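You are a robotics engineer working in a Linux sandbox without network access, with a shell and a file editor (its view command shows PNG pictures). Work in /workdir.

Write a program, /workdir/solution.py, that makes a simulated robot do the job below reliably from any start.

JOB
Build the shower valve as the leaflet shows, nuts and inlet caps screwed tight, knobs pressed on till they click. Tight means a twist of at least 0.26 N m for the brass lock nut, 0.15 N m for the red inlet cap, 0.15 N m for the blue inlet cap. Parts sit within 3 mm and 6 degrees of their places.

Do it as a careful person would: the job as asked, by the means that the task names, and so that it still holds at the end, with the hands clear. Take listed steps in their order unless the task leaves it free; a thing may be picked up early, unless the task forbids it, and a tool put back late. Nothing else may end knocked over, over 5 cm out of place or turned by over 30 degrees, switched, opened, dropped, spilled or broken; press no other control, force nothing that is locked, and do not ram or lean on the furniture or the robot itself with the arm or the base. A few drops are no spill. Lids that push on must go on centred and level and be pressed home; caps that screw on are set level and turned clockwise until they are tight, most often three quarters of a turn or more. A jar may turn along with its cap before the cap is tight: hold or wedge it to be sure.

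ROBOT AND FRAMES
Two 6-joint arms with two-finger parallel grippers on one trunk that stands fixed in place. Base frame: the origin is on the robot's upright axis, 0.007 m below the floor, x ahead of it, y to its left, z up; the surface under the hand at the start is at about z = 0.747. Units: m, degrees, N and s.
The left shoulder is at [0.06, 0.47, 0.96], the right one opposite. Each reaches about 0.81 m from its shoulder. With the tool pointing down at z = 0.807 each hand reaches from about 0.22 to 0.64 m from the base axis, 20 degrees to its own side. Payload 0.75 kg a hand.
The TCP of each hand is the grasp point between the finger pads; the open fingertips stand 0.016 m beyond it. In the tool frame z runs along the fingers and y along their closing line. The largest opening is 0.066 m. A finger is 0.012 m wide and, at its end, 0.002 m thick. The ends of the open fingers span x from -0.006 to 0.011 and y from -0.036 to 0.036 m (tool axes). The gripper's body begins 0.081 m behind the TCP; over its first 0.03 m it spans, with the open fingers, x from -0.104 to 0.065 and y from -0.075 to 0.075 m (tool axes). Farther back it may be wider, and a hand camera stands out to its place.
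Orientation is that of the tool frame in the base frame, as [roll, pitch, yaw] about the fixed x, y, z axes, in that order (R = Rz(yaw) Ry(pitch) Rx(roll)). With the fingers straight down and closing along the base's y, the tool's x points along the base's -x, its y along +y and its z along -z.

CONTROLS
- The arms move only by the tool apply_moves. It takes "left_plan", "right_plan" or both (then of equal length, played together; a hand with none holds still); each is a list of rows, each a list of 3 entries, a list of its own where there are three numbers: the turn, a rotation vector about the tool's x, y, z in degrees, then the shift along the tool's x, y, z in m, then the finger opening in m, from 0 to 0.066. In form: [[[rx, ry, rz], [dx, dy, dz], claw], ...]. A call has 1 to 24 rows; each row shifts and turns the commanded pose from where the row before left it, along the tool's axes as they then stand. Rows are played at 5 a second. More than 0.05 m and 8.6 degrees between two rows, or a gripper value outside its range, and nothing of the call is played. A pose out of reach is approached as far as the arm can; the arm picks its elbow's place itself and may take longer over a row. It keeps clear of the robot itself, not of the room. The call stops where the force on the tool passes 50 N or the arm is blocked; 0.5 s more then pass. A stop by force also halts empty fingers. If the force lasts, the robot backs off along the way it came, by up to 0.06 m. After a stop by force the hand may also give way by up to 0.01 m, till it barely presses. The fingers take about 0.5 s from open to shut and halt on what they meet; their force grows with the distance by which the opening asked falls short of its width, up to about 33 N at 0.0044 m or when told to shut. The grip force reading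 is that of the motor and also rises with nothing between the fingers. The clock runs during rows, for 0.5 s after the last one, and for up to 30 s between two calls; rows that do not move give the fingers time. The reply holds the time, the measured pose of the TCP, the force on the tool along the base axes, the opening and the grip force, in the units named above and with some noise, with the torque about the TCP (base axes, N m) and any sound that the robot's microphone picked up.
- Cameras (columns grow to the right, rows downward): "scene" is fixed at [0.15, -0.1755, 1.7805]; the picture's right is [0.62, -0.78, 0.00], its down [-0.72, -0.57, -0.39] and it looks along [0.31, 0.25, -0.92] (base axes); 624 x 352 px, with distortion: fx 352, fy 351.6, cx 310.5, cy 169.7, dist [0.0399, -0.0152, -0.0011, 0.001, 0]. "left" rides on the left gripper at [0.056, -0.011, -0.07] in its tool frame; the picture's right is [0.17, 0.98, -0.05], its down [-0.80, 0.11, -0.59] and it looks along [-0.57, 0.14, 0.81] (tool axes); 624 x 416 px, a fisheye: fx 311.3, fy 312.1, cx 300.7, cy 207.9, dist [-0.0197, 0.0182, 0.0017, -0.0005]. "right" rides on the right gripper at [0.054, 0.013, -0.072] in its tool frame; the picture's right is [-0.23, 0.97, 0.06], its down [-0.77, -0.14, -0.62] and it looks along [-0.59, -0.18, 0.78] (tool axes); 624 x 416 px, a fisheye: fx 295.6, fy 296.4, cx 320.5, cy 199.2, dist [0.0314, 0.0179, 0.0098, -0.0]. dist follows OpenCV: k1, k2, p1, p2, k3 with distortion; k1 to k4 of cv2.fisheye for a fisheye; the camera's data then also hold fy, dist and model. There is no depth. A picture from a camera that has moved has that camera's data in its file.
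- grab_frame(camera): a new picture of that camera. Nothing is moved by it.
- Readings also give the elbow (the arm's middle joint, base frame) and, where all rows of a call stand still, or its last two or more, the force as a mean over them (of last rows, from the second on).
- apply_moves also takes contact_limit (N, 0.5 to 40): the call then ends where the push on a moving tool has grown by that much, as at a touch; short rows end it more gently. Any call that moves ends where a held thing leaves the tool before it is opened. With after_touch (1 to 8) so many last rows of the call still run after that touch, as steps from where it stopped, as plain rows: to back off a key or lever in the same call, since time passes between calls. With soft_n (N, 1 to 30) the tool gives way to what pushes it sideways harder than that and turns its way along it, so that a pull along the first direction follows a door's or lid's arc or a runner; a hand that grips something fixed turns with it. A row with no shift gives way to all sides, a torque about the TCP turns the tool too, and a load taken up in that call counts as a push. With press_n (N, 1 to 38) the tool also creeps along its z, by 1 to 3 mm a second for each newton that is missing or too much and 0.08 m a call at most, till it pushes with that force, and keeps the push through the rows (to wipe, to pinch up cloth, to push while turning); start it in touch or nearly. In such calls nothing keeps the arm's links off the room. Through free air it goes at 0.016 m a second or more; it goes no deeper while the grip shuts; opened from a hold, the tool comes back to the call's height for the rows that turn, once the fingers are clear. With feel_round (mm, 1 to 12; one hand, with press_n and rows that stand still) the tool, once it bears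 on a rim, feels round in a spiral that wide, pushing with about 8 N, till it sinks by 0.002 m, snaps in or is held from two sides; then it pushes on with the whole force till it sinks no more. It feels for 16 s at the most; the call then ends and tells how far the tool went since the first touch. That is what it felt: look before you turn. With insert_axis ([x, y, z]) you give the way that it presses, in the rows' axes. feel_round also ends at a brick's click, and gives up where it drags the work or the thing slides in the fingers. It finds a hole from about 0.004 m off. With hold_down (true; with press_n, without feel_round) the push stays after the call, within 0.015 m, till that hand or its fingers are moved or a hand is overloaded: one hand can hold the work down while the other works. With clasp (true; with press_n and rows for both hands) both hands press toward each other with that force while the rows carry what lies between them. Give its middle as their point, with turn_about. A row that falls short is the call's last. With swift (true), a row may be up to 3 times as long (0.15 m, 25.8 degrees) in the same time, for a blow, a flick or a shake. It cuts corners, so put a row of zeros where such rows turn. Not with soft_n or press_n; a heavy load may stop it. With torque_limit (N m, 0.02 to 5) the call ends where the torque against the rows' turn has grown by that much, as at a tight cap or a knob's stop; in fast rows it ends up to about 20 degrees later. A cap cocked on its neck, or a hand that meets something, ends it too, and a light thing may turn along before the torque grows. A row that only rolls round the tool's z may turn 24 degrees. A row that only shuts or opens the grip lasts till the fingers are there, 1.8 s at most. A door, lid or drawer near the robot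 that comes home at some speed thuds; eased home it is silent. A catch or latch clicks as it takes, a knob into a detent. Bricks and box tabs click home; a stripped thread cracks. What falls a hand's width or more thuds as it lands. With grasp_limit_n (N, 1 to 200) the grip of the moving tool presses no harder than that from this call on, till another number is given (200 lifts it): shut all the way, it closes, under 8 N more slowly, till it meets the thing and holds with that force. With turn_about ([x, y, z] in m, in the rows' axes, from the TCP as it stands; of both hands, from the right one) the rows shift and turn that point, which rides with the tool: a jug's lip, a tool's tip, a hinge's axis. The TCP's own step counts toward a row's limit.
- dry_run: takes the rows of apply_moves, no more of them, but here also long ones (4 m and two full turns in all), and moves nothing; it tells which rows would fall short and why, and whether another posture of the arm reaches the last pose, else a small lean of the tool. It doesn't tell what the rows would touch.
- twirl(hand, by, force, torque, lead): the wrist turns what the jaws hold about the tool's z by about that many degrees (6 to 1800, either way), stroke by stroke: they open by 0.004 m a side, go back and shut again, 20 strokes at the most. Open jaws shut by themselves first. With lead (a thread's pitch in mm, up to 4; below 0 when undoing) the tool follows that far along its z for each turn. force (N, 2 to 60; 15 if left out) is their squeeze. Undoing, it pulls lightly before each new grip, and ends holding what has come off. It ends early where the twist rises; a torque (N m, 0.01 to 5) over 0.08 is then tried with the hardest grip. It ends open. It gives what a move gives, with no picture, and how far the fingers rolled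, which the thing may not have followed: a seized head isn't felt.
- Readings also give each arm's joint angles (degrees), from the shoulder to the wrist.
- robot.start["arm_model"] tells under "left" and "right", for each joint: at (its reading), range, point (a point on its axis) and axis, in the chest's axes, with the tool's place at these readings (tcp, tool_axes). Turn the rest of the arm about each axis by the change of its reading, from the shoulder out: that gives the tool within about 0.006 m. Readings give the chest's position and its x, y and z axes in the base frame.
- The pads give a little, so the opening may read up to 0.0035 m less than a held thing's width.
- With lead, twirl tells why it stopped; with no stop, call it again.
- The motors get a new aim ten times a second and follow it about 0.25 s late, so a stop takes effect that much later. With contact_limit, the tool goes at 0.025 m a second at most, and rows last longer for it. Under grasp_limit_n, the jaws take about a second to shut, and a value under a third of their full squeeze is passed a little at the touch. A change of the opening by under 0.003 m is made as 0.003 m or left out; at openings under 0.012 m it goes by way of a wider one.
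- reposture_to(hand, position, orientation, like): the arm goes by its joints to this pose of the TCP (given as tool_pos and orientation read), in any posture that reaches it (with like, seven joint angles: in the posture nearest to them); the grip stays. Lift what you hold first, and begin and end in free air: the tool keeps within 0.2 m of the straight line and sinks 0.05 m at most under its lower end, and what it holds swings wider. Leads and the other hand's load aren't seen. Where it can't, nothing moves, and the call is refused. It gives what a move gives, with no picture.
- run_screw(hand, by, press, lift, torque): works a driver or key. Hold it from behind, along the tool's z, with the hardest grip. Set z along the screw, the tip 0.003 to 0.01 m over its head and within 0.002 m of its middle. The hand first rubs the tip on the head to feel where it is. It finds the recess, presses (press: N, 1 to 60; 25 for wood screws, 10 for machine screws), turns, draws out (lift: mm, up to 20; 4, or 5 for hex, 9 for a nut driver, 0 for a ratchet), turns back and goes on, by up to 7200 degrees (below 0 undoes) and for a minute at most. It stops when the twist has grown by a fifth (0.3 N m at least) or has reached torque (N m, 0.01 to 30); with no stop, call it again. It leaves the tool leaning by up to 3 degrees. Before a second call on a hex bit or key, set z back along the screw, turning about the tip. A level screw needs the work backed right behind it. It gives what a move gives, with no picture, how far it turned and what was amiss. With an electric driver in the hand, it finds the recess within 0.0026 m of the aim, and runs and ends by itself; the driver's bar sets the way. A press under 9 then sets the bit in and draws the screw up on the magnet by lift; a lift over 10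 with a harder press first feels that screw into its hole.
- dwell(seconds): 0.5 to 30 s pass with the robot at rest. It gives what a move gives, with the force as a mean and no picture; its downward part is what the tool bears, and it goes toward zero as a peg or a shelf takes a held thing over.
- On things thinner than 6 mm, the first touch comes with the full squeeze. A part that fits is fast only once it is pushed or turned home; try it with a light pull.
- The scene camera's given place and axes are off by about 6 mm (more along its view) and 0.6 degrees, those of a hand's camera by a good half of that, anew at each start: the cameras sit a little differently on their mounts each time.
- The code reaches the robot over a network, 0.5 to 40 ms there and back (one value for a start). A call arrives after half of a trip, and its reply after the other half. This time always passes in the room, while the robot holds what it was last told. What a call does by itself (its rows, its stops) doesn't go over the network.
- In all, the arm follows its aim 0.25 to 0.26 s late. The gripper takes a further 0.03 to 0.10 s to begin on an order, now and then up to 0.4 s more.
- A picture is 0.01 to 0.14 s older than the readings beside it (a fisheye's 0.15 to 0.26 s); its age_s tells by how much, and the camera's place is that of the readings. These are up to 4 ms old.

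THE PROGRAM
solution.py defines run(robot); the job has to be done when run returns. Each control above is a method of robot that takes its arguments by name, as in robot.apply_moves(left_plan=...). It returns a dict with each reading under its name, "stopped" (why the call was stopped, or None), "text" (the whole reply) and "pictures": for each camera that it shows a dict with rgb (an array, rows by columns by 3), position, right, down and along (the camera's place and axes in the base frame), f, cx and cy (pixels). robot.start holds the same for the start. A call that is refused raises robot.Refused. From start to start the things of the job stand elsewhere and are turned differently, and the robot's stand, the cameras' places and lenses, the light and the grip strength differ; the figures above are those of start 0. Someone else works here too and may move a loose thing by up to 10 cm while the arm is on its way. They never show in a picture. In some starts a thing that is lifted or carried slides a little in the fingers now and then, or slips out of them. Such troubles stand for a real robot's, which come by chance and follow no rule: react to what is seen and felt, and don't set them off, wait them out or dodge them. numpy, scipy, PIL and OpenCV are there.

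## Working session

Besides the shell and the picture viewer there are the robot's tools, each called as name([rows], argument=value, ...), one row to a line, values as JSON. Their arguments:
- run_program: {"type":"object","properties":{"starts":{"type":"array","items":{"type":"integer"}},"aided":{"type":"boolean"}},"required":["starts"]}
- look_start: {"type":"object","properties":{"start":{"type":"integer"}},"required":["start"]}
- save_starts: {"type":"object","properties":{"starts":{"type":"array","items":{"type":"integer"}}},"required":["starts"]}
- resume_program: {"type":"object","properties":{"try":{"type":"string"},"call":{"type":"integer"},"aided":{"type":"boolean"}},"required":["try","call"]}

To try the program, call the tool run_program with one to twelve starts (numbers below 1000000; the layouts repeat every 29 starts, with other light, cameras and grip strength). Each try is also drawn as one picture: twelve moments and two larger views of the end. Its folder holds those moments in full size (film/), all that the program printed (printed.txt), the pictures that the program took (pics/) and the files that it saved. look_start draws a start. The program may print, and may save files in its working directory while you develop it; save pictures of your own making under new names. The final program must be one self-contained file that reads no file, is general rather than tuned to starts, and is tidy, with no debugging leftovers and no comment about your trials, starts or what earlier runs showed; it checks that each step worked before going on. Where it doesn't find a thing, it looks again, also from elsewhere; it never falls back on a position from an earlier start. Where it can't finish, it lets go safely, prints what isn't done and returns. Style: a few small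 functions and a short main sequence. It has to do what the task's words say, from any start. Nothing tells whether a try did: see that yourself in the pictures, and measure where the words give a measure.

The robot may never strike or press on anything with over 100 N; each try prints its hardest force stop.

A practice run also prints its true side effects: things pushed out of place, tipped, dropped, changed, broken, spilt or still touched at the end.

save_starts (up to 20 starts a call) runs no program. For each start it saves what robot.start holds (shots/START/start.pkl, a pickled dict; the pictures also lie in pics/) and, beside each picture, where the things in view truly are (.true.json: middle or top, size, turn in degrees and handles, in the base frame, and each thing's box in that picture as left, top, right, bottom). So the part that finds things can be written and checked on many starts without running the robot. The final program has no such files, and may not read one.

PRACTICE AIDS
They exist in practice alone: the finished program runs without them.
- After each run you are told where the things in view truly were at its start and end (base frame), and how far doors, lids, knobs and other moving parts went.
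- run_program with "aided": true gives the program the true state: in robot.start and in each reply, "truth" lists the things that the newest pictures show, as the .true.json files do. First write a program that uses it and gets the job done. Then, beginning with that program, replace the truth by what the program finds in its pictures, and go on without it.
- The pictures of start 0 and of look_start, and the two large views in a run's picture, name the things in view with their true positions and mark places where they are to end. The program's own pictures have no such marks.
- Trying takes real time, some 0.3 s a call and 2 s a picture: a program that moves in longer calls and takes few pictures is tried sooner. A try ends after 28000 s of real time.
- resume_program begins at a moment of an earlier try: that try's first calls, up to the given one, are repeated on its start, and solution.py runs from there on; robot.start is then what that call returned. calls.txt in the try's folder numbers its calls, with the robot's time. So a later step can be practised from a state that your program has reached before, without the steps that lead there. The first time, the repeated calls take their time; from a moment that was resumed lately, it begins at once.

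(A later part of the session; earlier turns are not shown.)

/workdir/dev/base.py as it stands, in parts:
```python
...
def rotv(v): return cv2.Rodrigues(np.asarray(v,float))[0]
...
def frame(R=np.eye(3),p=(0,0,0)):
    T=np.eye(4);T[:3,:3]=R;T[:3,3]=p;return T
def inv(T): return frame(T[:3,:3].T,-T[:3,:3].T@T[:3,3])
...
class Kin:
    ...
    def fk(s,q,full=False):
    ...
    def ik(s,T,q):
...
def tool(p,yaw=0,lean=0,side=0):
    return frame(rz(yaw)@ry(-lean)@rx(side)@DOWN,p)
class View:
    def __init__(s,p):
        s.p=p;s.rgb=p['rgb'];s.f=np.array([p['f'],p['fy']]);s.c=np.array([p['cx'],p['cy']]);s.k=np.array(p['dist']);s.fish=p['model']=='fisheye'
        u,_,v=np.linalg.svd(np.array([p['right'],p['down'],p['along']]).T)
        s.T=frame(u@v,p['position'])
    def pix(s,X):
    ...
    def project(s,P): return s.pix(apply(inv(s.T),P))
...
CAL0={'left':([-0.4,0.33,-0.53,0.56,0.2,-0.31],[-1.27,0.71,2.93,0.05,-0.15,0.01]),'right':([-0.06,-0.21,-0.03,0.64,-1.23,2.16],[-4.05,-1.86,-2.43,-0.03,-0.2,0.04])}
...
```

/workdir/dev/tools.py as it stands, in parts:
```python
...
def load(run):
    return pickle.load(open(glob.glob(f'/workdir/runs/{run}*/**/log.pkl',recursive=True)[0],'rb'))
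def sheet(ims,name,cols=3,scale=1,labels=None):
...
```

View /workdir/tmp/a.png

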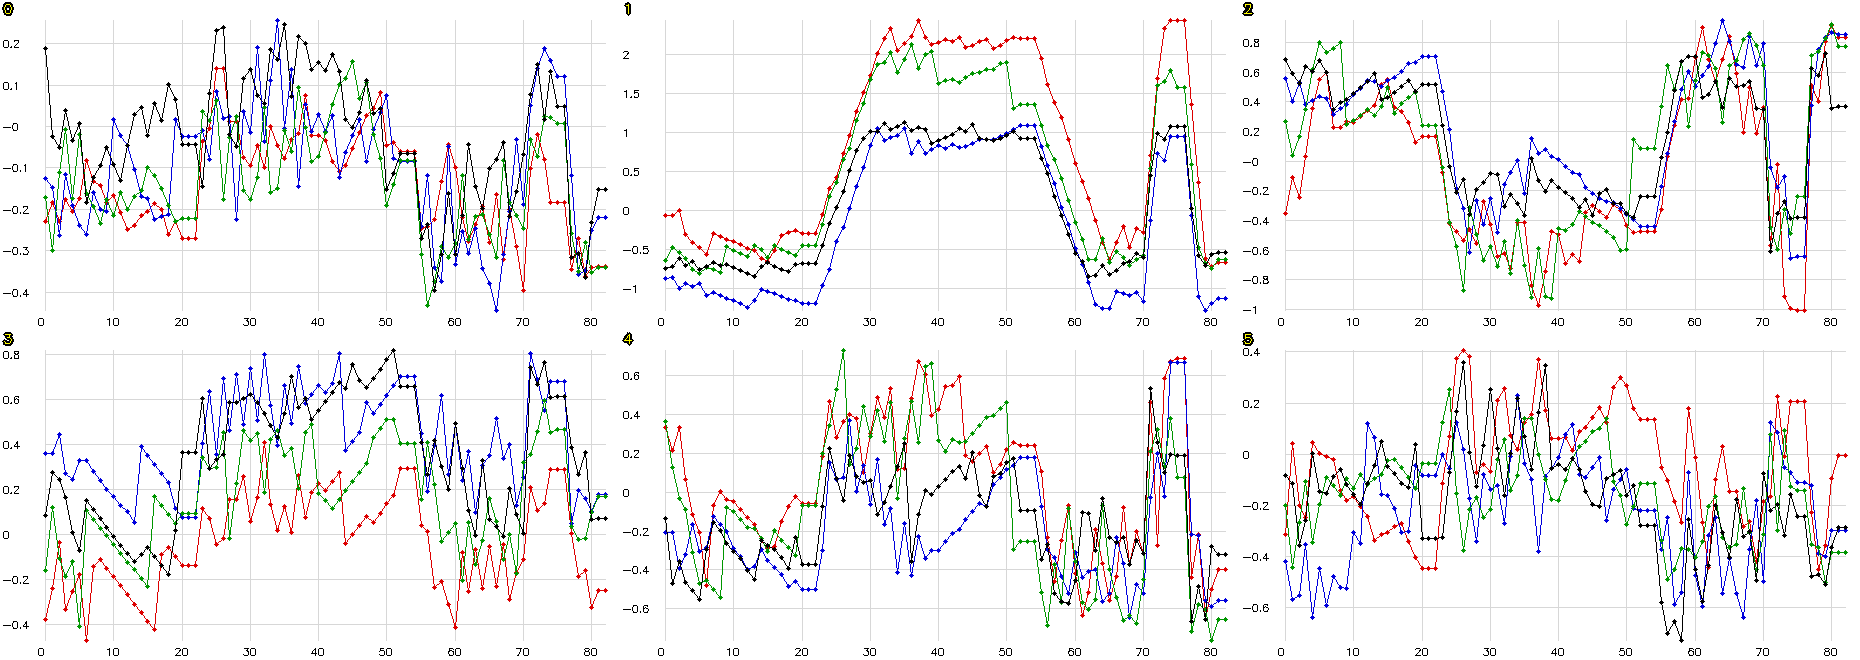

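```bash
cd /workdir/dev && cat >> base.py <<'E'
def true_view(p):
    v=View(p);k=Kin(p['arm_model']);dq,m=CAL0[p['cam']];m=np.array(m)
    q=k.ik(p['pose'],p['q']);v.tool=k.fk(q+np.radians(dq))
    v.T=v.tool@frame(rotv(np.radians(m[3:])),m[:3]/1000)@inv(p['pose'])@v.T
    return v
E
cat > t4.py <<'E'
from tools import *
L=load('005');ims=[]
for i,z,y0 in [(20,0.78,0.55),(35,0.782,-0.1)]:
    v=true_view(L[i])
    gy,gx=np.meshgrid(y0-np.arange(800)*0.0005,0.72-np.arange(800)*0.0005)
    uv=v.project(np.stack([gx,gy,gx*0+z],-1)).astype(np.float32)
    ims.append(cv2.remap(v.rgb,uv[...,0],uv[...,1],cv2.INTER_CUBIC))
sheet(ims,'a',2)
E
python3 t4.py
```

```text
(no output)
```

View /workdir/tmp/a.png

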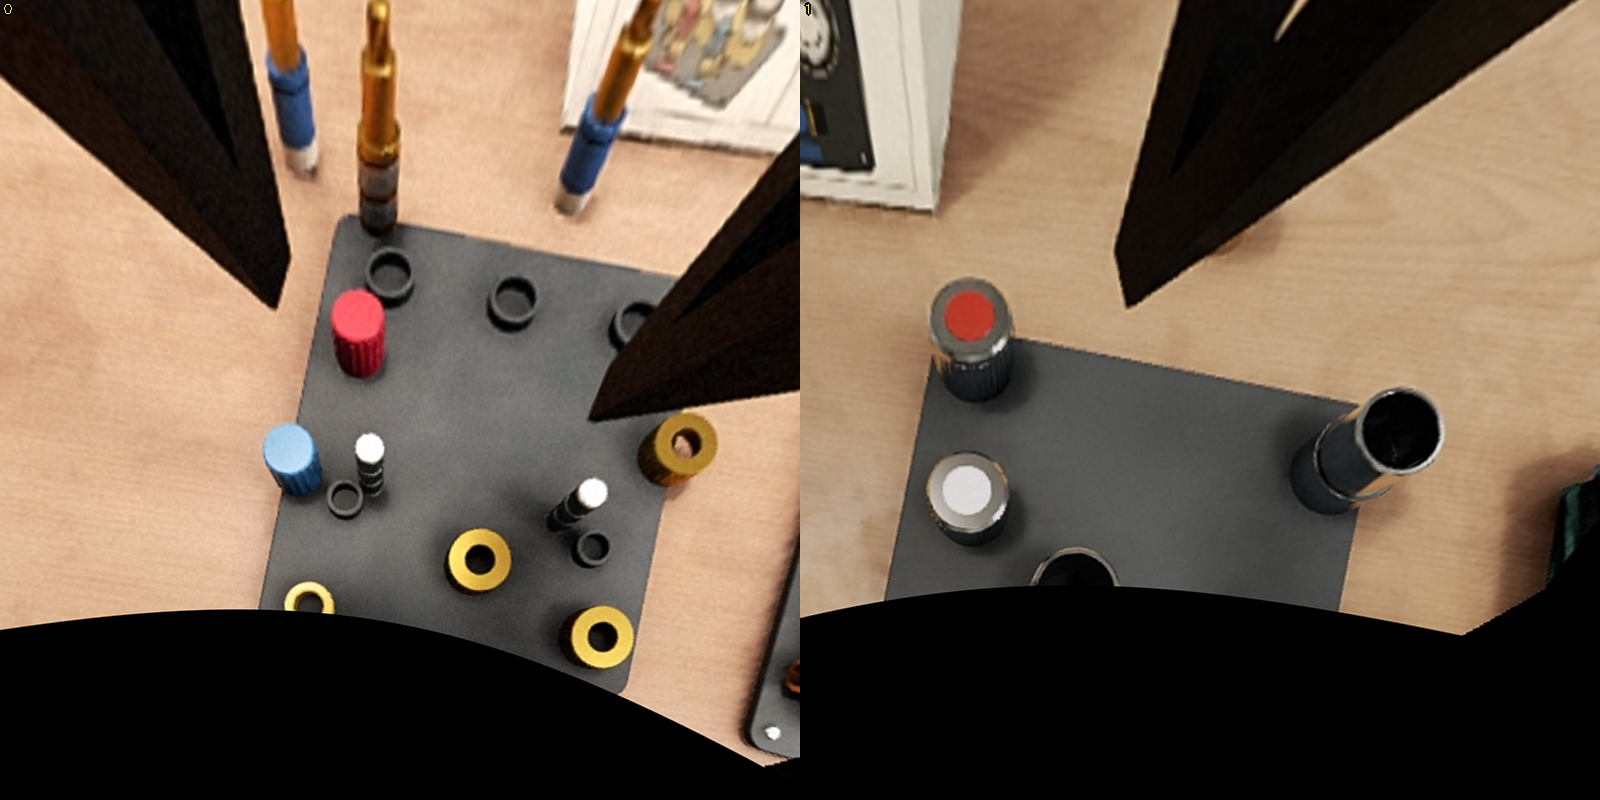

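```bash
mkdir -p /workdir/src && cd /workdir/src && cat > a_geometry.py <<'E'
"""Builds the shower valve of the leaflet with two soft arms and their hand cameras."""
import itertools
from dataclasses import dataclass, replace
from functools import cached_property, lru_cache

import cv2
import numpy as np
from scipy.optimize import least_squares
from scipy.spatial.transform import Rotation

MM, DEG = 0.001, np.pi / 180
X, Y, UP = np.eye(3)


class Trouble(Exception):
    """A step did not work."""


# ---------------------------------------------------------------- geometry

def turn(vector):
    return cv2.Rodrigues(np.asarray(vector, float))[0]


def turn_of(rotation):
    return Rotation.from_matrix(rotation[:3, :3]).as_rotvec()


def frame(rotation=np.eye(3), at=(0, 0, 0)):
    pose = np.eye(4)
    pose[:3, :3], pose[:3, 3] = rotation, at
    return pose


def inverse(pose):
    return frame(pose[:3, :3].T, -pose[:3, :3].T @ pose[:3, 3])


def carry(pose, points):
    return np.asarray(points) @ pose[:3, :3].T + pose[:3, 3]


def nudged(pose, shift, spin=(0, 0, 0)):
    """The pose shifted, and turned about its own origin, both in the outer axes."""
    return frame(turn(spin) @ pose[:3, :3], pose[:3, 3] + shift)


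def gap(pose, other):
    """The shift and turn that lead from the other pose to this one."""
    return np.r_[pose[:3, 3] - other[:3, 3], turn_of(pose[:3, :3] @ other[:3, :3].T)]


def length(vectors):
    return np.sqrt(np.einsum('...i,...i', vectors, vectors))


def unit(vectors):
    return vectors / (length(vectors)[..., None] + 1e-12)


def swing(a, b):
    """The shortest turn from direction a to direction b."""
    axis = np.cross(a, b)
    return unit(axis) * np.arctan2(length(axis), a @ b)


def tilt(pose):
    return np.arccos(np.clip(pose[2, 2], -1, 1))


def pointing(at, yaw, lean=0.0):
    """A tool pose with the fingers down, then swung by lean toward the direction yaw."""
    return frame(turn(UP * yaw) @ turn(Y * (np.pi - lean)), at)


E
cat > b_arm.py <<'E'
# ---------------------------------------------------------------- arms

SHOULDER = {'left': np.array([0.06, 0.47, 0.96]), 'right': np.array([0.06, -0.47, 0.96])}
UPPER_ARM, FOREARM, WRIST_TO_TCP = np.array([0.06, 0, 0.3]), 0.3, 0.1997
JOINT_RANGE = np.array([[-120, -100, 22, -100, 12, -168], [120, 66, 172, 100, 122, 168]]) * DEG
OPEN, FINGERTIP = 0.066, 0.016


def forward(side, joints):
    """The tool pose at these joint angles."""
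    upper = turn(UP * joints[0]) @ turn(Y * joints[1])
    fore = upper @ turn(Y * joints[2])
    tool = fore @ turn(UP * joints[3]) @ turn(Y * joints[4]) @ turn(UP * joints[5])
    return frame(tool, SHOULDER[side] + upper @ UPPER_ARM + FOREARM * fore[:, 2] + WRIST_TO_TCP * tool[:, 2])


def joints_for(side, pose):
    """The joint angles for a tool pose; the arm is stretched where the pose is too far."""
    wrist = pose[:3, 3] - WRIST_TO_TCP * pose[:3, 2] - SHOULDER[side]
    upper, crank = length(UPPER_ARM), np.arctan2(UPPER_ARM[0], UPPER_ARM[2])
    bend = np.arccos(np.clip((wrist @ wrist - upper ** 2 - FOREARM ** 2) / (2 * upper * FOREARM), -1, 1))
    waist = np.arctan2(wrist[1], wrist[0])
    lift = (np.arctan2(length(wrist[:2]), wrist[2]) - crank
            - np.arctan2(FOREARM * np.sin(bend), upper + FOREARM * np.cos(bend)))
    rest = (turn(UP * waist) @ turn(Y * (lift + bend + crank))).T @ pose[:3, :3]
    return np.array([waist, lift, bend + crank, np.arctan2(rest[1, 2], rest[0, 2]),
                     np.arccos(np.clip(rest[2, 2], -1, 1)), np.arctan2(rest[2, 1], -rest[2, 0])])


def rows_along(poses, claw, step=0.04, twist=8 * DEG):
    """Rows for apply_moves that lead straight from each pose to the next."""
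    rows = []
    for start, end in zip(poses, poses[1:]):
        shift, spin = np.split(gap(end, start), 2)
        count = int(max(length(shift) / step, length(spin) / twist)) + 1
        for k in range(count):
            axes = turn(spin * k / count) @ start[:3, :3]
            rows.append([list(spin @ axes / count / DEG), list(shift @ axes / count), claw])
    return rows


class Hand:
    """One arm. Its poses are true ones: the readings corrected by the calibrated joint offsets."""

    def __init__(self, robot, side):
        self.robot, self.side, self.reply = robot, side, robot.start
        self.offsets = np.zeros(6)
        self.given_mount = inverse(self.read_pose) @ camera_pose(robot.start['pictures'][side])
        self.mount = self.given_mount
        self.aim = self.joints
        self.claw = OPEN

    def reading(self, name):
        return np.array(self.reply[f'{self.side}_{name}'])

    @property
    def read_pose(self):
        rotation = Rotation.from_euler('xyz', self.reading('orientation'), degrees=True)
        return frame(rotation.as_matrix(), self.reading('tool_pos'))

    @property
    def joints(self):
        return joints_for(self.side, self.read_pose)

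    @property
    def pose(self):
        return forward(self.side, self.joints + self.offsets)

    def bearing(self, point):
        """The direction from the shoulder to a point."""
        return np.arctan2(*(point[:2] - SHOULDER[self.side][:2])[::-1])

    def reaches(self, *poses):
        joints = np.array([joints_for(self.side, pose) for pose in poses])
        return bool(((joints > JOINT_RANGE[0]) & (joints < JOINT_RANGE[1])).all())

    def slack(self, joints):
        """How far the aim of each joint has to lead it before it overcomes its friction."""
        stretch = length((forward(self.side, joints)[:3, 3] - SHOULDER[self.side])[:2])
        return np.array([0.08, 0.15 + 1.8 * stretch, 0.42, 0.1, 0.2, 0.1]) * DEG

    def call(self, control, **arguments):
        self.reply = getattr(self.robot, control)(**arguments)
        return self.reply

    def play(self, rows, **options):
        for first in range(0, len(rows), 24):
            if self.call('apply_moves', **{self.side + '_plan': rows[first:first + 24]}, **options)['stopped']:
                break
        return self.reply

    def move(self, *poses, step=0.04, twist=8 * DEG, **options):
        """Moves through the poses, aiming past the last one by what friction takes."""
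        before = self.joints
        way = [before] + [joints_for(self.side, pose) - self.offsets for pose in poses]
        last_leg, slack = way[-1] - way[-2], self.slack(way[-1])
        firmness = np.clip(abs(last_leg) / (0.12 * DEG), 0, 1)
        aim = way[-1] + firmness * np.sign(last_leg) * slack + (1 - firmness) * (self.aim - before)
        path = [forward(self.side, joints) for joints in [self.aim] + way[1:-1] + [aim]]
        self.play(rows_along(path, self.claw, step, twist), **options)
        now = self.joints
        trust = np.interp(abs(now - way[-2]) / DEG, [0.1, 0.3, 5], [0, 0.5, 0.9])
        lead = (1 - trust) * (aim - now) + trust * np.sign(now - way[-2]) * slack
        self.aim = now + np.clip(lead, -slack - 0.04 * DEG, slack + 0.04 * DEG)
        return self.reply

    def settle(self, pose, within=0.7 * MM, height=1.5 * MM, tries=8):
        """Repeats small moves until the TCP rests at the pose."""
        for _ in range(tries):
            miss = gap(pose, self.pose)
            if length(miss[:2]) < within and abs(miss[2]) < height and length(miss[3:]) < 1 * DEG:
                return
            self.move(pose, step=0.01)

    def grip(self, opening, **options):
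        self.claw = float(np.clip(opening, 0, OPEN))
        self.play([[[0, 0, 0], [0, 0, 0], self.claw]] * 2, **options)

    def look(self):
        picture = self.robot.grab_frame(camera=self.side)['pictures'][self.side]
        joints = joints_for(self.side, camera_pose(picture) @ inverse(self.given_mount))
        return HandView(picture, self, joints, float(self.reading('width')))


E
cat > c_view.py <<'E'
# ---------------------------------------------------------------- pictures

def camera_pose(picture):
    axes = np.array([picture['right'], picture['down'], picture['along']]).T
    return frame(Rotation.from_matrix(axes).as_matrix(), picture['position'])


def sample(image, pixels):
    """The image at sub-pixel places; zero outside it."""
    grid = pixels.astype(np.float32).reshape(-1, pixels.shape[-2], 2)
    return cv2.remap(image, grid, None, cv2.INTER_LINEAR).reshape(pixels.shape[:-1] + image.shape[2:])


class View:
    """A picture with the lens and the place of its camera."""

    def __init__(self, picture):
        self.picture = picture
        self.image = cv2.GaussianBlur(np.asarray(picture['rgb'], np.float32), (0, 0), 0.7)

    @property
    def camera(self):
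        return camera_pose(self.picture)

    def pixels(self, points):
        """Where points of the camera's frame show in the picture."""
        k, (x, y, z) = [float(c) for c in self.picture['dist']], np.moveaxis(points, -1, 0)
        if self.picture['model'] == 'fisheye':
            radius = np.hypot(x, y) + 1e-12
            angle = np.arctan2(radius, z)
            t = np.minimum(angle * angle, 2.2)
            gain = angle * (1 + t * (k[0] + t * (k[1] + t * (k[2] + t * k[3])))) / radius
            u, v = x * gain, y * gain
        else:
            x, y = x / z, y / z
            t = np.minimum(x * x + y * y, 1.5)
            gain = 1 + t * (k[0] + t * (k[1] + t * k[4])) + 2 * k[2] * y + 2 * k[3] * x
            u, v = x * gain + k[3] * t, y * gain + k[2] * t
        return np.stack([u * self.picture['f'] + self.picture['cx'], v * self.picture['fy'] + self.picture['cy']], -1)

    def trace(self, points, tangents):
        """Pixels and picture normals of edge points of the camera's frame."""
        pixels = self.pixels(points)
        along = unit(self.pixels(points + 0.2 * MM * tangents) - pixels)
        return pixels, along[..., ::-1] * [-1, 1]

    @cached_property
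    def free(self):
        """One where the picture shows the room."""
        return np.pad(np.ones(np.array(self.image.shape[:2]) - 8, np.float32), 4)

    def nearest_edges(self, pixels, normals, reach):
        """How far along each normal the best edge lies, and whether there is one."""
        steps = np.arange(-reach - 1, reach + 1.01, 0.5)
        line = pixels[:, None] + normals[:, None] * steps[:, None]
        across = (normals[:, ::-1] * [-1, 1])[:, None]
        profile = sum(sample(self.image, line + k * across) for k in (-1, 0, 1)) / 3
        slope = length(profile[:, 2:] - profile[:, :-2]) * (sample(self.free, line[:, 1:-1]) > 0.5)
        before, peak, after = slope[:, :-2], slope[:, 1:-1], slope[:, 2:]
        merit = ((peak >= before) & (peak > after) & (peak > 5) & (before * after > 0)) \
            * np.minimum(peak, 25 + 0.1 * peak) * np.exp(-(steps[2:-2] / reach) ** 2)
        best = np.arange(len(pixels)), merit.argmax(1)
        curve = np.minimum(before[best] - 2 * peak[best] + after[best], -1e-6)
        return steps[2:-2][best[1]] + 0.25 * (before[best] - after[best]) / curve, merit[best] > 0


class HandView(View):
    """A picture of a hand camera, placed by the joint angles and the hand's calibration."""

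    def __init__(self, picture, hand, joints, opening):
        super().__init__(picture)
        self.hand, self.joints, self.opening = hand, joints, opening

    @property
    def tool(self):
        return forward(self.hand.side, self.joints + self.hand.offsets)

    @property
    def camera(self):
        return self.tool @ self.hand.mount

    @cached_property
    def free(self):
        dark = cv2.morphologyEx((self.image.max(2) < 35).astype(np.uint8), cv2.MORPH_OPEN, np.ones((3, 3)))
        _, labels = cv2.connectedComponents(dark)
        bad = (np.isin(labels, labels[-3]) & (dark > 0)).astype(np.float32)
        bad[:150] = 0
        return super().free * (1 - cv2.dilate(bad, np.ones((7, 7))))


def fit_edges(views, pose, edges_of, reaches, doubt):
    """Moves a pose until the model's edges lie on those of the pictures.

    edges_of(eye) gives the points and tangents seen from an eye in the model's frame; doubt is how far
    each of the pose's six values may be off. Returns the pose, the share of edges found and the fit's
    information matrix.
    """
    first, prior = pose, np.diag(1 / np.asarray(doubt) ** 2)
    cameras = [view.camera for view in views]
    for reach in reaches:
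        slopes, misses, found = (np.concatenate(column) for column in zip(
            *[edge_misses(view, camera, pose, edges_of, reach) for view, camera in zip(views, cameras)]))
        change = np.zeros(6)
        for width in (reach / 2, reach / 3, reach / 4):
            weight = found / (1 + ((misses - slopes @ change) / width) ** 2) / max(1, width) ** 2
            information = slopes.T * weight @ slopes
            change = np.linalg.solve(information + prior, slopes.T * weight @ misses - prior @ gap(pose, first))
        pose = nudged(pose, change[:3], change[3:])
    share = np.sum(found & (abs(misses - slopes @ change) < 0.8)) / (len(found) + 10)
    return pose, share, information


def edge_misses(view, camera, pose, edges_of, reach):
    """For each visible edge point: how the pose moves it, how far off its edge is, whether one is there."""
    relative = inverse(camera) @ pose
    points, tangents = edges_of(inverse(relative)[:3, 3])
    seen = carry(relative, points)
    pixels, normals = view.trace(seen, tangents @ relative[:3, :3].T)
    misses, found = view.nearest_edges(pixels, normals, reach)
    moved = view.pixels(seen + 0.1 * MM * camera[:3, None, :3]) - pixels
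    slopes = (moved * normals).sum(-1).T / (0.1 * MM)
    slopes = np.c_[slopes, np.cross(points @ pose[:3, :3].T, slopes)]
    free = sample(view.free, pixels) > 0.5
    return slopes[free], misses[free] * found[free], found[free]


E
cat > d_body.py <<'E'
# ---------------------------------------------------------------- the valve body
# Shapes are in nominal millimetres; the size of the whole kit is measured during calibration.
# A slab is (x, y, half length, half width, corner radius, top).

BORES = [(-65.45, 18.5), (0, 18.5), (65.45, 18.5)]
INLETS = [(-33.65, -35.9), (33.65, -35.9)]
BORE_TOP, INLET_TOP = 56, 41.3
PLATE, BLOCK = (0, 0, 110, 70, 11.6, 8), (0, 18.5, 91, 25.1, 12.5, 33.7)
LABELS = [(x, -59.5, 18.8, 7.15, 0.01, 8.2) for x, _ in INLETS]


def discs(centres, radius, top):
    return [(x, y, radius, radius, radius, top) for x, y in centres]


BODY_LINES = ([PLATE, BLOCK] + LABELS + discs(itertools.product((-99, 99), (-59, 59)), 3.35, 9.9)
              + discs(BORES, 11, BORE_TOP) + discs(BORES, 13.1, BORE_TOP)
              + discs(INLETS, 7.3, INLET_TOP) + discs(INLETS, 9.65, INLET_TOP))
BODY_SLABS = ([BLOCK] + discs(BORES, 13.5, BORE_TOP) + discs(BORES, 17, 42)
              + discs(INLETS, 10, INLET_TOP) + discs(INLETS, 13, 32)
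              + [slab for s in (-1, 1) for slab in
                 [(34 * s, -20, 7, 20, 1, 28), (50 * s, -36, 14, 11, 1, 30), (66 * s, 52, 11, 10, 1, 30)]])


def outline(slab, spacing):
    """Points round the top of a slab, and the outward normals there."""
    x, y, half_x, half_y, radius, top = slab
    a, b = half_x - radius, half_y - radius
    knots = np.cumsum(np.array([0] + [2 * b, np.pi * radius / 2, 2 * a, np.pi * radius / 2] * 2) + 1e-9)
    along = np.arange(spacing / 2, knots[-1], spacing)
    angle = np.interp(along, knots, np.arange(9) // 2 * np.pi / 2)
    normals = np.c_[np.cos(angle), np.sin(angle), 0 * angle]
    core = np.c_[x + a * np.interp(along, knots, [1, 1, 1, -1, -1, -1, -1, 1, 1]),
                 y + b * np.interp(along, knots, [-1, 1, 1, 1, 1, -1, -1, -1, -1]), 0 * angle + top]
    return core + radius * normals, normals


def beside(points, slab):
    """How far points lie outside a slab, seen from above."""
    x, y, half_x, half_y, radius, _ = slab
    return np.hypot(np.maximum(abs(points[..., 0] - x) - half_x + radius, 0),
                    np.maximum(abs(points[..., 1] - y) - half_y + radius, 0)) - radius


def hidden(points, eye, slabs):
    """Which points the slabs hide from the eye."""
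    rays = (eye - points) / np.maximum(eye[2] - points[:, 2:], 1)
    covered = np.zeros(len(points), bool)
    for slab in slabs:
        low = np.flatnonzero(~covered & (points[:, 2] < slab[5] - 1))
        rise = (slab[5] - points[low, 2:]) * np.linspace(0.05, 1, 6)
        covered[low] = (beside(points[low, None] + rays[low, None] * rise[..., None], slab) < 1).any(1)
    return covered


class Body:
    """The valve body: its pose, the kit's size in metres per nominal millimetre, and what stands on it."""
    points, normals = (np.concatenate(column) for column in zip(*[outline(slab, 3) for slab in BODY_LINES]))

    def __init__(self, pose, size):
        self.pose, self.size, self.slabs = pose, size, list(BODY_SLABS)

    def edges(self, eye):
        eye = eye / self.size
        flank = (beside(self.points, PLATE) > -0.1) & (((eye - self.points) * self.normals).sum(1) > 0)
        shown = ~flank & ~hidden(self.points, eye, self.slabs)
        return self.points[shown] * self.size, np.cross(UP, self.normals[shown])

    def spot(self, place, height):
        """The pose of a point of the body."""
        return self.pose @ frame(at=np.r_[place, height] * self.size)


def body_guesses(view, middle, span, yaws, size):
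    """Likely poses of the body, from the look of its grey plate round the brass."""
    cell = 4 * MM

    def ground(half):
        steps = np.arange(-half, half + cell / 2, cell)
        return np.stack(np.meshgrid(steps, steps, [PLATE[5] * size], indexing='ij'), -1)[:, :, 0]

    field, patch = ground(span + 0.14) + middle, ground(0.14)
    pixels = view.pixels(carry(inverse(view.camera), field))
    red, _, blue = np.moveaxis(sample(view.image, pixels), -1, 0)
    free = sample(view.free, pixels) > 0.5
    warmth = np.maximum(red, 2.5 * (red - blue))
    warm = (np.clip(warmth / np.percentile(warmth[free], 80), 0.4, 0.8) - 0.6) * free
    guesses = []
    for yaw in yaws:
        local = (patch @ turn(UP * yaw) / size).reshape(-1, 3)
        rim = beside(local, PLATE)
        brass = hidden(local, (view.camera[:3, 3] - middle) @ turn(UP * yaw) / size, BODY_SLABS)
        zones = [(rim < 0) & ~brass, brass, (rim > 0) & (rim < 14)]
        pattern = sum(weight * zone / zone.sum() for weight, zone in zip((-2, 1, 1), zones))
        match = cv2.matchTemplate(np.float32(warm), np.float32(pattern).reshape(patch.shape[:2]), cv2.TM_CCORR)
        place = field[tuple(np.array(np.unravel_index(match.argmax(), match.shape)) + len(patch) // 2)]
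        guesses.append((match.max(), frame(turn(UP * yaw), [place[0], place[1], middle[2]])))
    return [pose for _, pose in sorted(guesses, key=lambda guess: -guess[0])[:4]]


def find_body(view, body, span, yaws):
    """The best fit of the body in a picture, searched within span of where it is thought to be."""
    best = None, 0, None
    for guess in body_guesses(view, body.pose[:3, 3], span, yaws, body.size):
        for stretch in (0, 0.05, -0.05):
            start = nudged(guess, stretch * (guess[:3, 3] - view.camera[:3, 3]))
            fit = fit_edges([view], start, body.edges, (12, 9, 7, 5, 4, 3, 2, 1.5), [0.02] * 3 + [4 * DEG] * 3)
            best = max(best, fit, key=lambda candidate: candidate[1])
            if best[1] > 0.7:
                return best
    return best


# ---------------------------------------------------------------- calibration

def vantage(hand, target, distance, yaw, lean):
    """The tool pose from which the camera sees the target just ahead of the fingertips."""
    pose = pointing(np.zeros(3), yaw, lean)
    return nudged(pose, target - carry(pose @ hand.mount, distance * unit(np.array([0, -0.3, 1]))))


def first_sight(hand):
    """Looks over the middle of the table from several places until the body is found."""
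    for place in ((0.44, 0.03), (0.42, 0.13), (0.42, -0.07), (0.52, 0.03), (0.34, 0.03), (0.4, 0.22)):
        body = Body(frame(at=[*place, 0.742]), 1.06 * MM)
        middle = body.pose[:3, 3]
        poses = [vantage(hand, middle, 0.4, hand.bearing(middle), lean * DEG) for lean in range(5, 45, 5)]
        hand.move(next(filter(hand.reaches, poses)))
        view = hand.look()
        body.pose, share, _ = find_body(view, body, 0.2, np.arange(0, 360, 8) * DEG)
        if share > 0.55:
            return body
    raise Trouble('the valve body is not found')


def solve_calibration(body, hands, sights):
    """Fits joint offsets, camera mounts and the body's pose and size to the sightings."""
    anchor = frame(turn(UP * np.arctan2(body.pose[1, 0], body.pose[0, 0])), [*body.pose[:2, 3], 0.742])
    doubt = np.r_[0.1, 0.1, 0.015, 0.1 * DEG, 0.1 * DEG, 1, 0.06 * MM,
                  ([1 * DEG, 1.5 * DEG, 2 * DEG] + [3 * DEG] * 3 + [3 * MM] * 3 + [0.25 * DEG] * 3) * len(hands)]

    def misses(scaled):
        values = scaled * doubt
        body.pose, body.size = nudged(anchor, values[:3], values[3:6]), 1.06 * MM + values[6]
        for hand, own in zip(hands, values[7:].reshape(-1, 12)):
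            hand.offsets, hand.mount = own[:6], nudged(hand.given_mount, own[6:9], own[9:])
        errors = [weight @ gap(view.camera @ frame(seen[:3, :3], seen[:3, 3] * body.size), body.pose)
                  for view, seen, weight in sights]
        return np.concatenate([scaled] + [error / (1 + error @ error / 30) ** 0.25 for error in errors])

    misses(least_squares(misses, np.zeros(len(doubt)), method='lm', xtol=1e-4, ftol=1e-4).x)


def calibrate(body, hand, hands, sights):
    """Looks at the body from many postures and learns from that where the hand truly is."""
    play = np.diag(np.array([0.25 * MM] * 3 + [0.06 * DEG] * 3) ** 2)
    count = len(sights)
    for distance, yaw, lean, roll in ((0.34, 0, 10, 0), (0.28, 0, 0, 0), (0.28, 0, 25, 0), (0.28, 30, 20, 20),
                                      (0.25, 0, 0, 60), (0.27, -20, 15, 120), (0.27, 0, 0, 150), (0.22, 0, 0, 0),
                                      (0.28, -30, 20, -20), (0.25, 0, 0, -60), (0.27, 20, 15, -120),
                                      (0.27, 0, 0, -150)):
        middle = body.spot((0, 0), 30)[:3, 3]
        poses = [vantage(hand, middle, distance, hand.bearing(middle) + yaw * DEG, more * DEG)
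                 @ frame(turn(-UP * roll * DEG)) for more in range(lean, 50, 3)]
        poses = [nudged(pose, UP * max(0, middle[2] + 0.1 - 0.12 * (1 + pose[2, 2]) ** 0.5 * -1 - pose[2, 3])) for pose in poses]
        pose = next(filter(hand.reaches, poses), None)
        if pose is None:
            continue
        hand.move(pose)
        view = hand.look()
        heading = np.arctan2(body.pose[1, 0], body.pose[0, 0])
        seen, share, information = find_body(view, body, 0.06, heading + np.arange(-12, 13, 6) * DEG)
        if share > 0.55:
            seen = inverse(view.camera) @ seen
            weight = np.linalg.cholesky(np.linalg.inv(np.linalg.inv(information) + play)).T
            sights.append((view, frame(seen[:3, :3], seen[:3, 3] / body.size), weight))
            solve_calibration(body, hands, sights)
    if len(sights) < count + 5:
        raise Trouble(f'the {hand.side} hand sees too little of the body')


E
cd /workdir && cat > dev/lib.py <<'E'
"""development only: loads the source pieces and records what a try sees"""
import glob,pickle,time,os,sys
os.environ.setdefault('OPENBLAS_NUM_THREADS','1')
for _f in sorted(glob.glob('/workdir/src/[a-y]_*.py')): exec(compile(open(_f).read(),_f,'exec'))
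cv2.setNumThreads(1)
np.set_printoptions(precision=2,suppress=True,linewidth=200)
LOG=[];STATE={'tag':'','calls':0}
def extra(r):
    return [l for l in r['text'].split('\n') if not l.startswith(('left_','right_','chest','time','left joints allow','right joints allow'))]
class Rec:
    def __init__(s,robot): s.r=robot;s.start=robot.start;s.Refused=robot.Refused
    def __getattr__(s,n):
        def f(**k):
            r=getattr(s.r,n)(**k);STATE['calls']+=1
            if 'truth' in r: STATE['truth']=r['truth']
            if 'time' in r: STATE['time']=r['time']
            if n!='grab_frame' and extra(r): print('   #',STATE['calls'],n,extra(r))
            return r
        return f
_look=Hand.look
def look(self,tag=None):
    v=_look(self);v.index=len(LOG)
    e=dict(picture=v.picture,side=self.side,joints=v.joints,opening=v.opening,offsets=self.offsets,mount=self.mount,given_mount=self.given_mount,tag=tag or STATE['tag'],truth=STATE.get('truth'),call=STATE['calls'],force=self.reading('wrist_force'))
    with open('log.pks','ab') as f: pickle.dump(e,f)
    LOG.append(None)
    return v
Hand.look=look
def show(h,tag=''):
    t=h.pose
    print(tag,'#%d'%STATE['calls'],np.round(t[:3,3]*1000,1),'z',np.round(t[:2,2]/DEG,1),'yaw',round(np.arctan2(-t[1,0],-t[0,0])/DEG,1),'F',h.reading('wrist_force'),'M',h.reading('moment'),'w',h.reading('width'),h.reading('grip_force'))
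class Fake:
    def __init__(s,e): s.side,s.offsets,s.mount,s.given_mount=e['side'],e['offsets'],e['mount'],e['given_mount']
def entries(run):
    with open(glob.glob(f'/workdir/runs/{run}/log.pks')[0],'rb') as f:
        while True:
            try: yield pickle.load(f)
            except EOFError: return
def views(run,which=None):
    out=[]
    for i,e in enumerate(entries(run)):
        if which is None or i in which:
            v=HandView(e['picture'],Fake(e),e['joints'],e['opening']);v.e=e;v.index=i;v.tag=e['tag'];v.rgb=e['picture']['rgb'];out.append(v)
    return out
def start_number(): return int(os.getcwd().split('start')[-1].split('_')[0])
from tools import sheet,plot
E
cat > solution.py <<'E'
import sys
sys.path.insert(0,'/workdir/dev')
from lib import *
def park(h):
    s=1 if h.side=='left' else -1
    h.move(nudged(h.pose,UP*max(0,1.0-h.pose[2,3])),pointing([0.3,0.42*s,1.02],0))
def run(robot):
    robot=Rec(robot)
    L,R=hands=Hand(robot,'left'),Hand(robot,'right')
    park(R)
    body=first_sight(L);sights=[]
    calibrate(body,L,hands,sights);n=len(sights)
    park(L)
    calibrate(body,R,hands,sights)
    park(R)
    pickle.dump(dict(body=(body.pose,body.size),hands=[(h.offsets,h.mount,h.given_mount) for h in hands],sights=[(v.index,s,w) for v,s,w in sights]),open(f'/workdir/tmp/cal{start_number()}.pkl','wb'))
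    print(n,len(sights),body.pose[:3,3]*1000,body.size*220e3,time.process_time())
E
```

```text
(no output)
```

run_program(starts=[0,3,7,10])

```text
start 0: the program ran to its end; ended at 67 s after 53 calls; force stops 0; side effects: none; picture: runs/008_start0/film.png
truly, at the start (base frame, m): shower valve body middle [0.425, 0.056, 0.775], turned -16.0 degrees; flow cartridge middle [0.682, 0.405, 0.784], turned -157.0 degrees; chrome sleeve middle [0.416, -0.236, 0.778], turned 49.0 degrees; trim ring middle [0.357, -0.177, 0.76], turned -148.0 degrees; thermostat cartridge middle [0.635, 0.36, 0.792], turned -172.0 degrees; chrome sleeve middle [0.642, -0.321, 0.769], turned 0.0 degrees; trim ring middle [0.314, -0.253, 0.76], turned -167.0 degrees; flow cartridge middle [0.657, 0.249, 0.784], turned -14.0 degrees; chrome sleeve middle [0.49, -0.384, 0.778], turned 104.0 degrees; trim ring middle [0.3, -0.323, 0.76], turned -73.0 degrees; temperature stop ring middle [0.417, 0.398, 0.761], turned -18.0 degrees; inlet strainer middle [0.465, 0.261, 0.775], turned 91.0 degrees; inlet strainer middle [0.486, 0.364, 0.775], turned 51.0 degrees; brass lock nut middle [0.441, 0.307, 0.763], turned 52.0 degrees; flow knob middle [0.47, -0.185, 0.769], turned 83.0 degrees; brass lock nut middle [0.4, 0.243, 0.763], turned -112.0 degrees
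truly, at the end (base frame, m): shower valve body middle [0.425, 0.056, 0.775], turned -16.0 degrees; flow cartridge middle [0.682, 0.405, 0.784], turned -157.0 degrees; chrome sleeve middle [0.416, -0.236, 0.778], turned 49.0 degrees; trim ring middle [0.357, -0.177, 0.76], turned -148.0 degrees; thermostat cartridge middle [0.635, 0.36, 0.792], turned -172.0 degrees; chrome sleeve middle [0.642, -0.321, 0.769], turned 0.0 degrees; trim ring middle [0.314, -0.253, 0.76], turned -167.0 degrees; flow cartridge middle [0.657, 0.249, 0.784], turned -14.0 degrees; chrome sleeve middle [0.49, -0.384, 0.778], turned 104.0 degrees; trim ring middle [0.3, -0.323, 0.76], turned -73.0 degrees; temperature stop ring middle [0.417, 0.398, 0.761], turned -18.0 degrees; inlet strainer middle [0.465, 0.261, 0.775], turned 91.0 degrees; inlet strainer middle [0.486, 0.364, 0.775], turned 51.0 degrees; brass lock nut middle [0.441, 0.307, 0.763], turned 52.0 degrees; flow knob middle [0.47, -0.185, 0.769], turned 83.0 degrees; brass lock nut middle [0.4, 0.243, 0.763], turned -112.0 degrees
   # 28 apply_moves ['left hand out of reach, approached as far as the arm can: row 5 (row 5: joint 6 at its end (1 is at the shoulder); short by 0.012 m and 6.0 degrees)']
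   # 31 apply_moves ['the left wrist leant on something, up to 26 N']
   # 33 apply_moves ['the left wrist leant on something, up to 32 N']
   # 39 apply_moves ['right hand out of reach, approached as far as the arm can: row 2 (row 2: the arm would meet the other arm; short by 0.013 m and 6.0 degrees)']
   # 43 apply_moves ['stops so far: 1', 'stopped in row 17 (right hand): the arm was blocked (hand on the other arm); the commanded pose is now the measured one']
   # 45 apply_moves ['stops so far: 1']
   # 47 apply_moves ['stops so far: 1']
   # 49 apply_moves ['stops so far: 1']
   # 51 apply_moves ['stops so far: 1']
   # 53 apply_moves ['stops so far: 1']
12 22 [418.79  50.1  760.09] 218.5479814446028 13.183406204

start 3: the program ran to its end; ended at 69 s after 53 calls; force stops 0; side effects: none; picture: runs/008_start3/film.png
truly, at the start (base frame, m): shower valve body middle [0.437, 0.067, 0.777], turned -156.0 degrees; flow cartridge middle [0.704, 0.404, 0.786], turned -179.0 degrees; chrome sleeve middle [0.429, -0.177, 0.78], turned -23.0 degrees; trim ring middle [0.328, -0.088, 0.763], turned -78.0 degrees; thermostat cartridge middle [0.555, 0.328, 0.794], turned 167.0 degrees; chrome sleeve middle [0.644, -0.155, 0.771], turned -13.0 degrees; trim ring middle [0.353, -0.175, 0.763], turned 172.0 degrees; flow cartridge middle [0.574, 0.311, 0.786], turned 137.0 degrees; chrome sleeve middle [0.541, -0.248, 0.78], turned 130.0 degrees; trim ring middle [0.368, -0.255, 0.763], turned -51.0 degrees; temperature stop ring middle [0.3, 0.353, 0.754], turned -5.0 degrees; inlet strainer middle [0.375, 0.521, 0.769], turned -58.0 degrees; inlet strainer middle [0.381, 0.401, 0.777], turned 7.0 degrees; brass lock nut middle [0.479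, 0.507, 0.765], turned -117.0 degrees; flow knob middle [0.394, -0.103, 0.771], turned -20.0 degrees; brass lock nut middle [0.351, 0.276, 0.762], turned 16.0 degrees
truly, at the end (base frame, m): shower valve body middle [0.437, 0.067, 0.777], turned -156.0 degrees; flow cartridge middle [0.704, 0.404, 0.786], turned -179.0 degrees; chrome sleeve middle [0.429, -0.177, 0.78], turned -23.0 degrees; trim ring middle [0.328, -0.088, 0.763], turned -78.0 degrees; thermostat cartridge middle [0.555, 0.328, 0.794], turned 167.0 degrees; chrome sleeve middle [0.644, -0.155, 0.771], turned -13.0 degrees; trim ring middle [0.353, -0.175, 0.763], turned 172.0 degrees; flow cartridge middle [0.574, 0.311, 0.786], turned 137.0 degrees; chrome sleeve middle [0.541, -0.248, 0.78], turned 130.0 degrees; trim ring middle [0.368, -0.255, 0.763], turned -51.0 degrees; temperature stop ring middle [0.3, 0.353, 0.754], turned -5.0 degrees; inlet strainer middle [0.375, 0.521, 0.769], turned -58.0 degrees; inlet strainer middle [0.381, 0.401, 0.777], turned 7.0 degrees; brass lock nut middle [0.479, 0.507, 0.765], turned -117.0 degrees; flow knob middle [0.394, -0.103, 0.771], turned -20.0 degrees; brass lock nut middle [0.351, 0.276, 0.762], turned 16.0 degrees
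   # 28 apply_moves ['left hand out of reach, approached as far as the arm can: row 6 (row 6: joint 6 at its end (1 is at the shoulder); short by 0.012 m and 6.0 degrees)']
   # 43 apply_moves ['stops so far: 1', 'stopped in row 16 (right hand): the arm was blocked (hand on the other arm); the commanded pose is now the measured one']
   # 45 apply_moves ['stops so far: 2', 'stopped in row 9 (right hand): the arm was blocked (hand on the other arm); the commanded pose is now the measured one']
   # 47 apply_moves ['stops so far: 3', 'stopped in row 6 (right hand): the arm was blocked (hand on the other arm); the commanded pose is now the measured one']
   # 49 apply_moves ['stops so far: 3']
   # 51 apply_moves ['stops so far: 3']
   # 53 apply_moves ['stops so far: 3']
12 24 [429.06  64.11 759.14] 215.672480167973 13.442691637

start 7: the program ran to its end; ended at 68 s after 53 calls; force stops 0; side effects: none; picture: runs/008_start7/film.png
truly, at the start (base frame, m): shower valve body middle [0.543, -0.003, 0.77], turned 173.0 degrees; flow cartridge middle [0.597, 0.347, 0.788], turned 115.0 degrees; chrome sleeve middle [0.716, -0.337, 0.763], turned 167.0 degrees; trim ring middle [0.408, -0.124, 0.751], turned 153.0 degrees; thermostat cartridge middle [0.773, 0.411, 0.779], turned 97.0 degrees; chrome sleeve middle [0.497, -0.252, 0.772], turned 35.0 degrees; trim ring middle [0.393, -0.22, 0.753], turned 179.0 degrees; flow cartridge middle [0.757, 0.321, 0.779], turned 132.0 degrees; chrome sleeve middle [0.614, -0.415, 0.763], turned -160.0 degrees; trim ring middle [0.383, -0.323, 0.753], turned -169.0 degrees; temperature stop ring middle [0.506, 0.231, 0.754], turned -148.0 degrees; inlet strainer middle [0.409, 0.253, 0.77], turned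 130.0 degrees; inlet strainer middle [0.405, 0.424, 0.77], turned 140.0 degrees; brass lock nut middle [0.449, 0.319, 0.756], turned 128.0 degrees; flow knob middle [0.508, -0.18, 0.762], turned -165.0 degrees; brass lock nut middle [0.549, 0.413, 0.756], turned 44.0 degrees
truly, at the end (base frame, m): shower valve body middle [0.543, -0.003, 0.77], turned 173.0 degrees; flow cartridge middle [0.597, 0.347, 0.788], turned 115.0 degrees; chrome sleeve middle [0.716, -0.337, 0.763], turned 167.0 degrees; trim ring middle [0.408, -0.124, 0.751], turned 153.0 degrees; thermostat cartridge middle [0.773, 0.411, 0.779], turned 97.0 degrees; chrome sleeve middle [0.497, -0.252, 0.772], turned 35.0 degrees; trim ring middle [0.393, -0.22, 0.753], turned 179.0 degrees; flow cartridge middle [0.757, 0.321, 0.779], turned 132.0 degrees; chrome sleeve middle [0.614, -0.415, 0.763], turned -160.0 degrees; trim ring middle [0.383, -0.323, 0.753], turned -169.0 degrees; temperature stop ring middle [0.506, 0.231, 0.754], turned -148.0 degrees; inlet strainer middle [0.405, 0.424, 0.77], turned 140.0 degrees; brass lock nut middle [0.449, 0.319, 0.756], turned 128.0 degrees; flow knob middle [0.508, -0.18, 0.762], turned -165.0 degrees; brass lock nut middle [0.549, 0.413, 0.756], turned 44.0 degrees; temperature knob middle [0.614, -0.259, 0.766], turned 115.0 degrees
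   # 28 apply_moves ['left hand out of reach, approached as far as the arm can: row 5 (row 5: joint 6 at its end (1 is at the shoulder); short by 0.005 m and 2.0 degrees)']
11 23 [539.75  -6.02 744.08] 240.4452832817656 13.71005663

start 10: the program ran to its end; ended at 65 s after 53 calls; force stops 0; side effects: none; picture: runs/008_start10/film.png
truly, at the start (base frame, m): shower valve body middle [0.426, -0.038, 0.779], turned -119.0 degrees; flow cartridge middle [0.653, 0.304, 0.797], turned 60.0 degrees; chrome sleeve middle [0.518, -0.237, 0.781], turned -62.0 degrees; trim ring middle [0.352, -0.204, 0.762], turned -149.0 degrees; thermostat cartridge middle [0.639, 0.196, 0.797], turned 102.0 degrees; chrome sleeve middle [0.527, -0.391, 0.781], turned -133.0 degrees; trim ring middle [0.352, -0.302, 0.762], turned 70.0 degrees; flow cartridge middle [0.754, 0.183, 0.788], turned -83.0 degrees; chrome sleeve middle [0.51, -0.518, 0.772], turned -74.0 degrees; trim ring middle [0.319, -0.413, 0.762], turned 49.0 degrees; temperature stop ring middle [0.488, 0.208, 0.763], turned 176.0 degrees; inlet strainer middle [0.466, 0.313, 0.779], turned -2.0 degrees; inlet strainer middle [0.503, 0.108, 0.77], turned -163.0 degrees; brass lock nut middle [0.575, 0.333, 0.766], turned -110.0 degrees; flow knob middle [0.444, -0.221, 0.771], turned -9.0 degrees; brass lock nut middle [0.561, 0.258, 0.766], turned -10.0 degrees
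truly, at the end (base frame, m): shower valve body middle [0.426, -0.038, 0.779], turned -119.0 degrees; flow cartridge middle [0.653, 0.304, 0.797], turned 60.0 degrees; chrome sleeve middle [0.518, -0.237, 0.781], turned -62.0 degrees; trim ring middle [0.352, -0.204, 0.762], turned -149.0 degrees; thermostat cartridge middle [0.639, 0.196, 0.797], turned 102.0 degrees; chrome sleeve middle [0.527, -0.391, 0.781], turned -133.0 degrees; trim ring middle [0.352, -0.302, 0.762], turned 70.0 degrees; flow cartridge middle [0.754, 0.183, 0.788], turned -83.0 degrees; chrome sleeve middle [0.51, -0.518, 0.772], turned -74.0 degrees; trim ring middle [0.319, -0.413, 0.762], turned 49.0 degrees; temperature stop ring middle [0.488, 0.208, 0.763], turned 176.0 degrees; inlet strainer middle [0.466, 0.313, 0.779], turned -2.0 degrees; inlet strainer middle [0.503, 0.108, 0.77], turned -163.0 degrees; brass lock nut middle [0.575, 0.333, 0.766], turned -110.0 degrees; flow knob middle [0.444, -0.221, 0.771], turned -9.0 degrees; brass lock nut middle [0.561, 0.258, 0.766], turned -10.0 degrees
   # 28 apply_moves ['left hand out of reach, approached as far as the arm can: row 4 (row 4: joint 6 at its end (1 is at the shoulder); short by 0.014 m and 6.0 degrees)']
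   # 39 apply_moves ['stops so far: 1', 'stopped in row 6 (right hand): the arm was blocked; the commanded pose is now the measured one']
   # 41 apply_moves ['stops so far: 1']
   # 43 apply_moves ['stops so far: 2', 'stopped in row 9 (right hand): the arm was blocked; the commanded pose is now the measured one']
   # 45 apply_moves ['stops so far: 2']
   # 47 apply_moves ['stops so far: 2']
   # 49 apply_moves ['stops so far: 2']
   # 51 apply_moves ['stops so far: 2']
   # 53 apply_moves ['stops so far: 2']
10 21 [414.84 -33.47 793.29] 225.1052865107944 12.353779048
```

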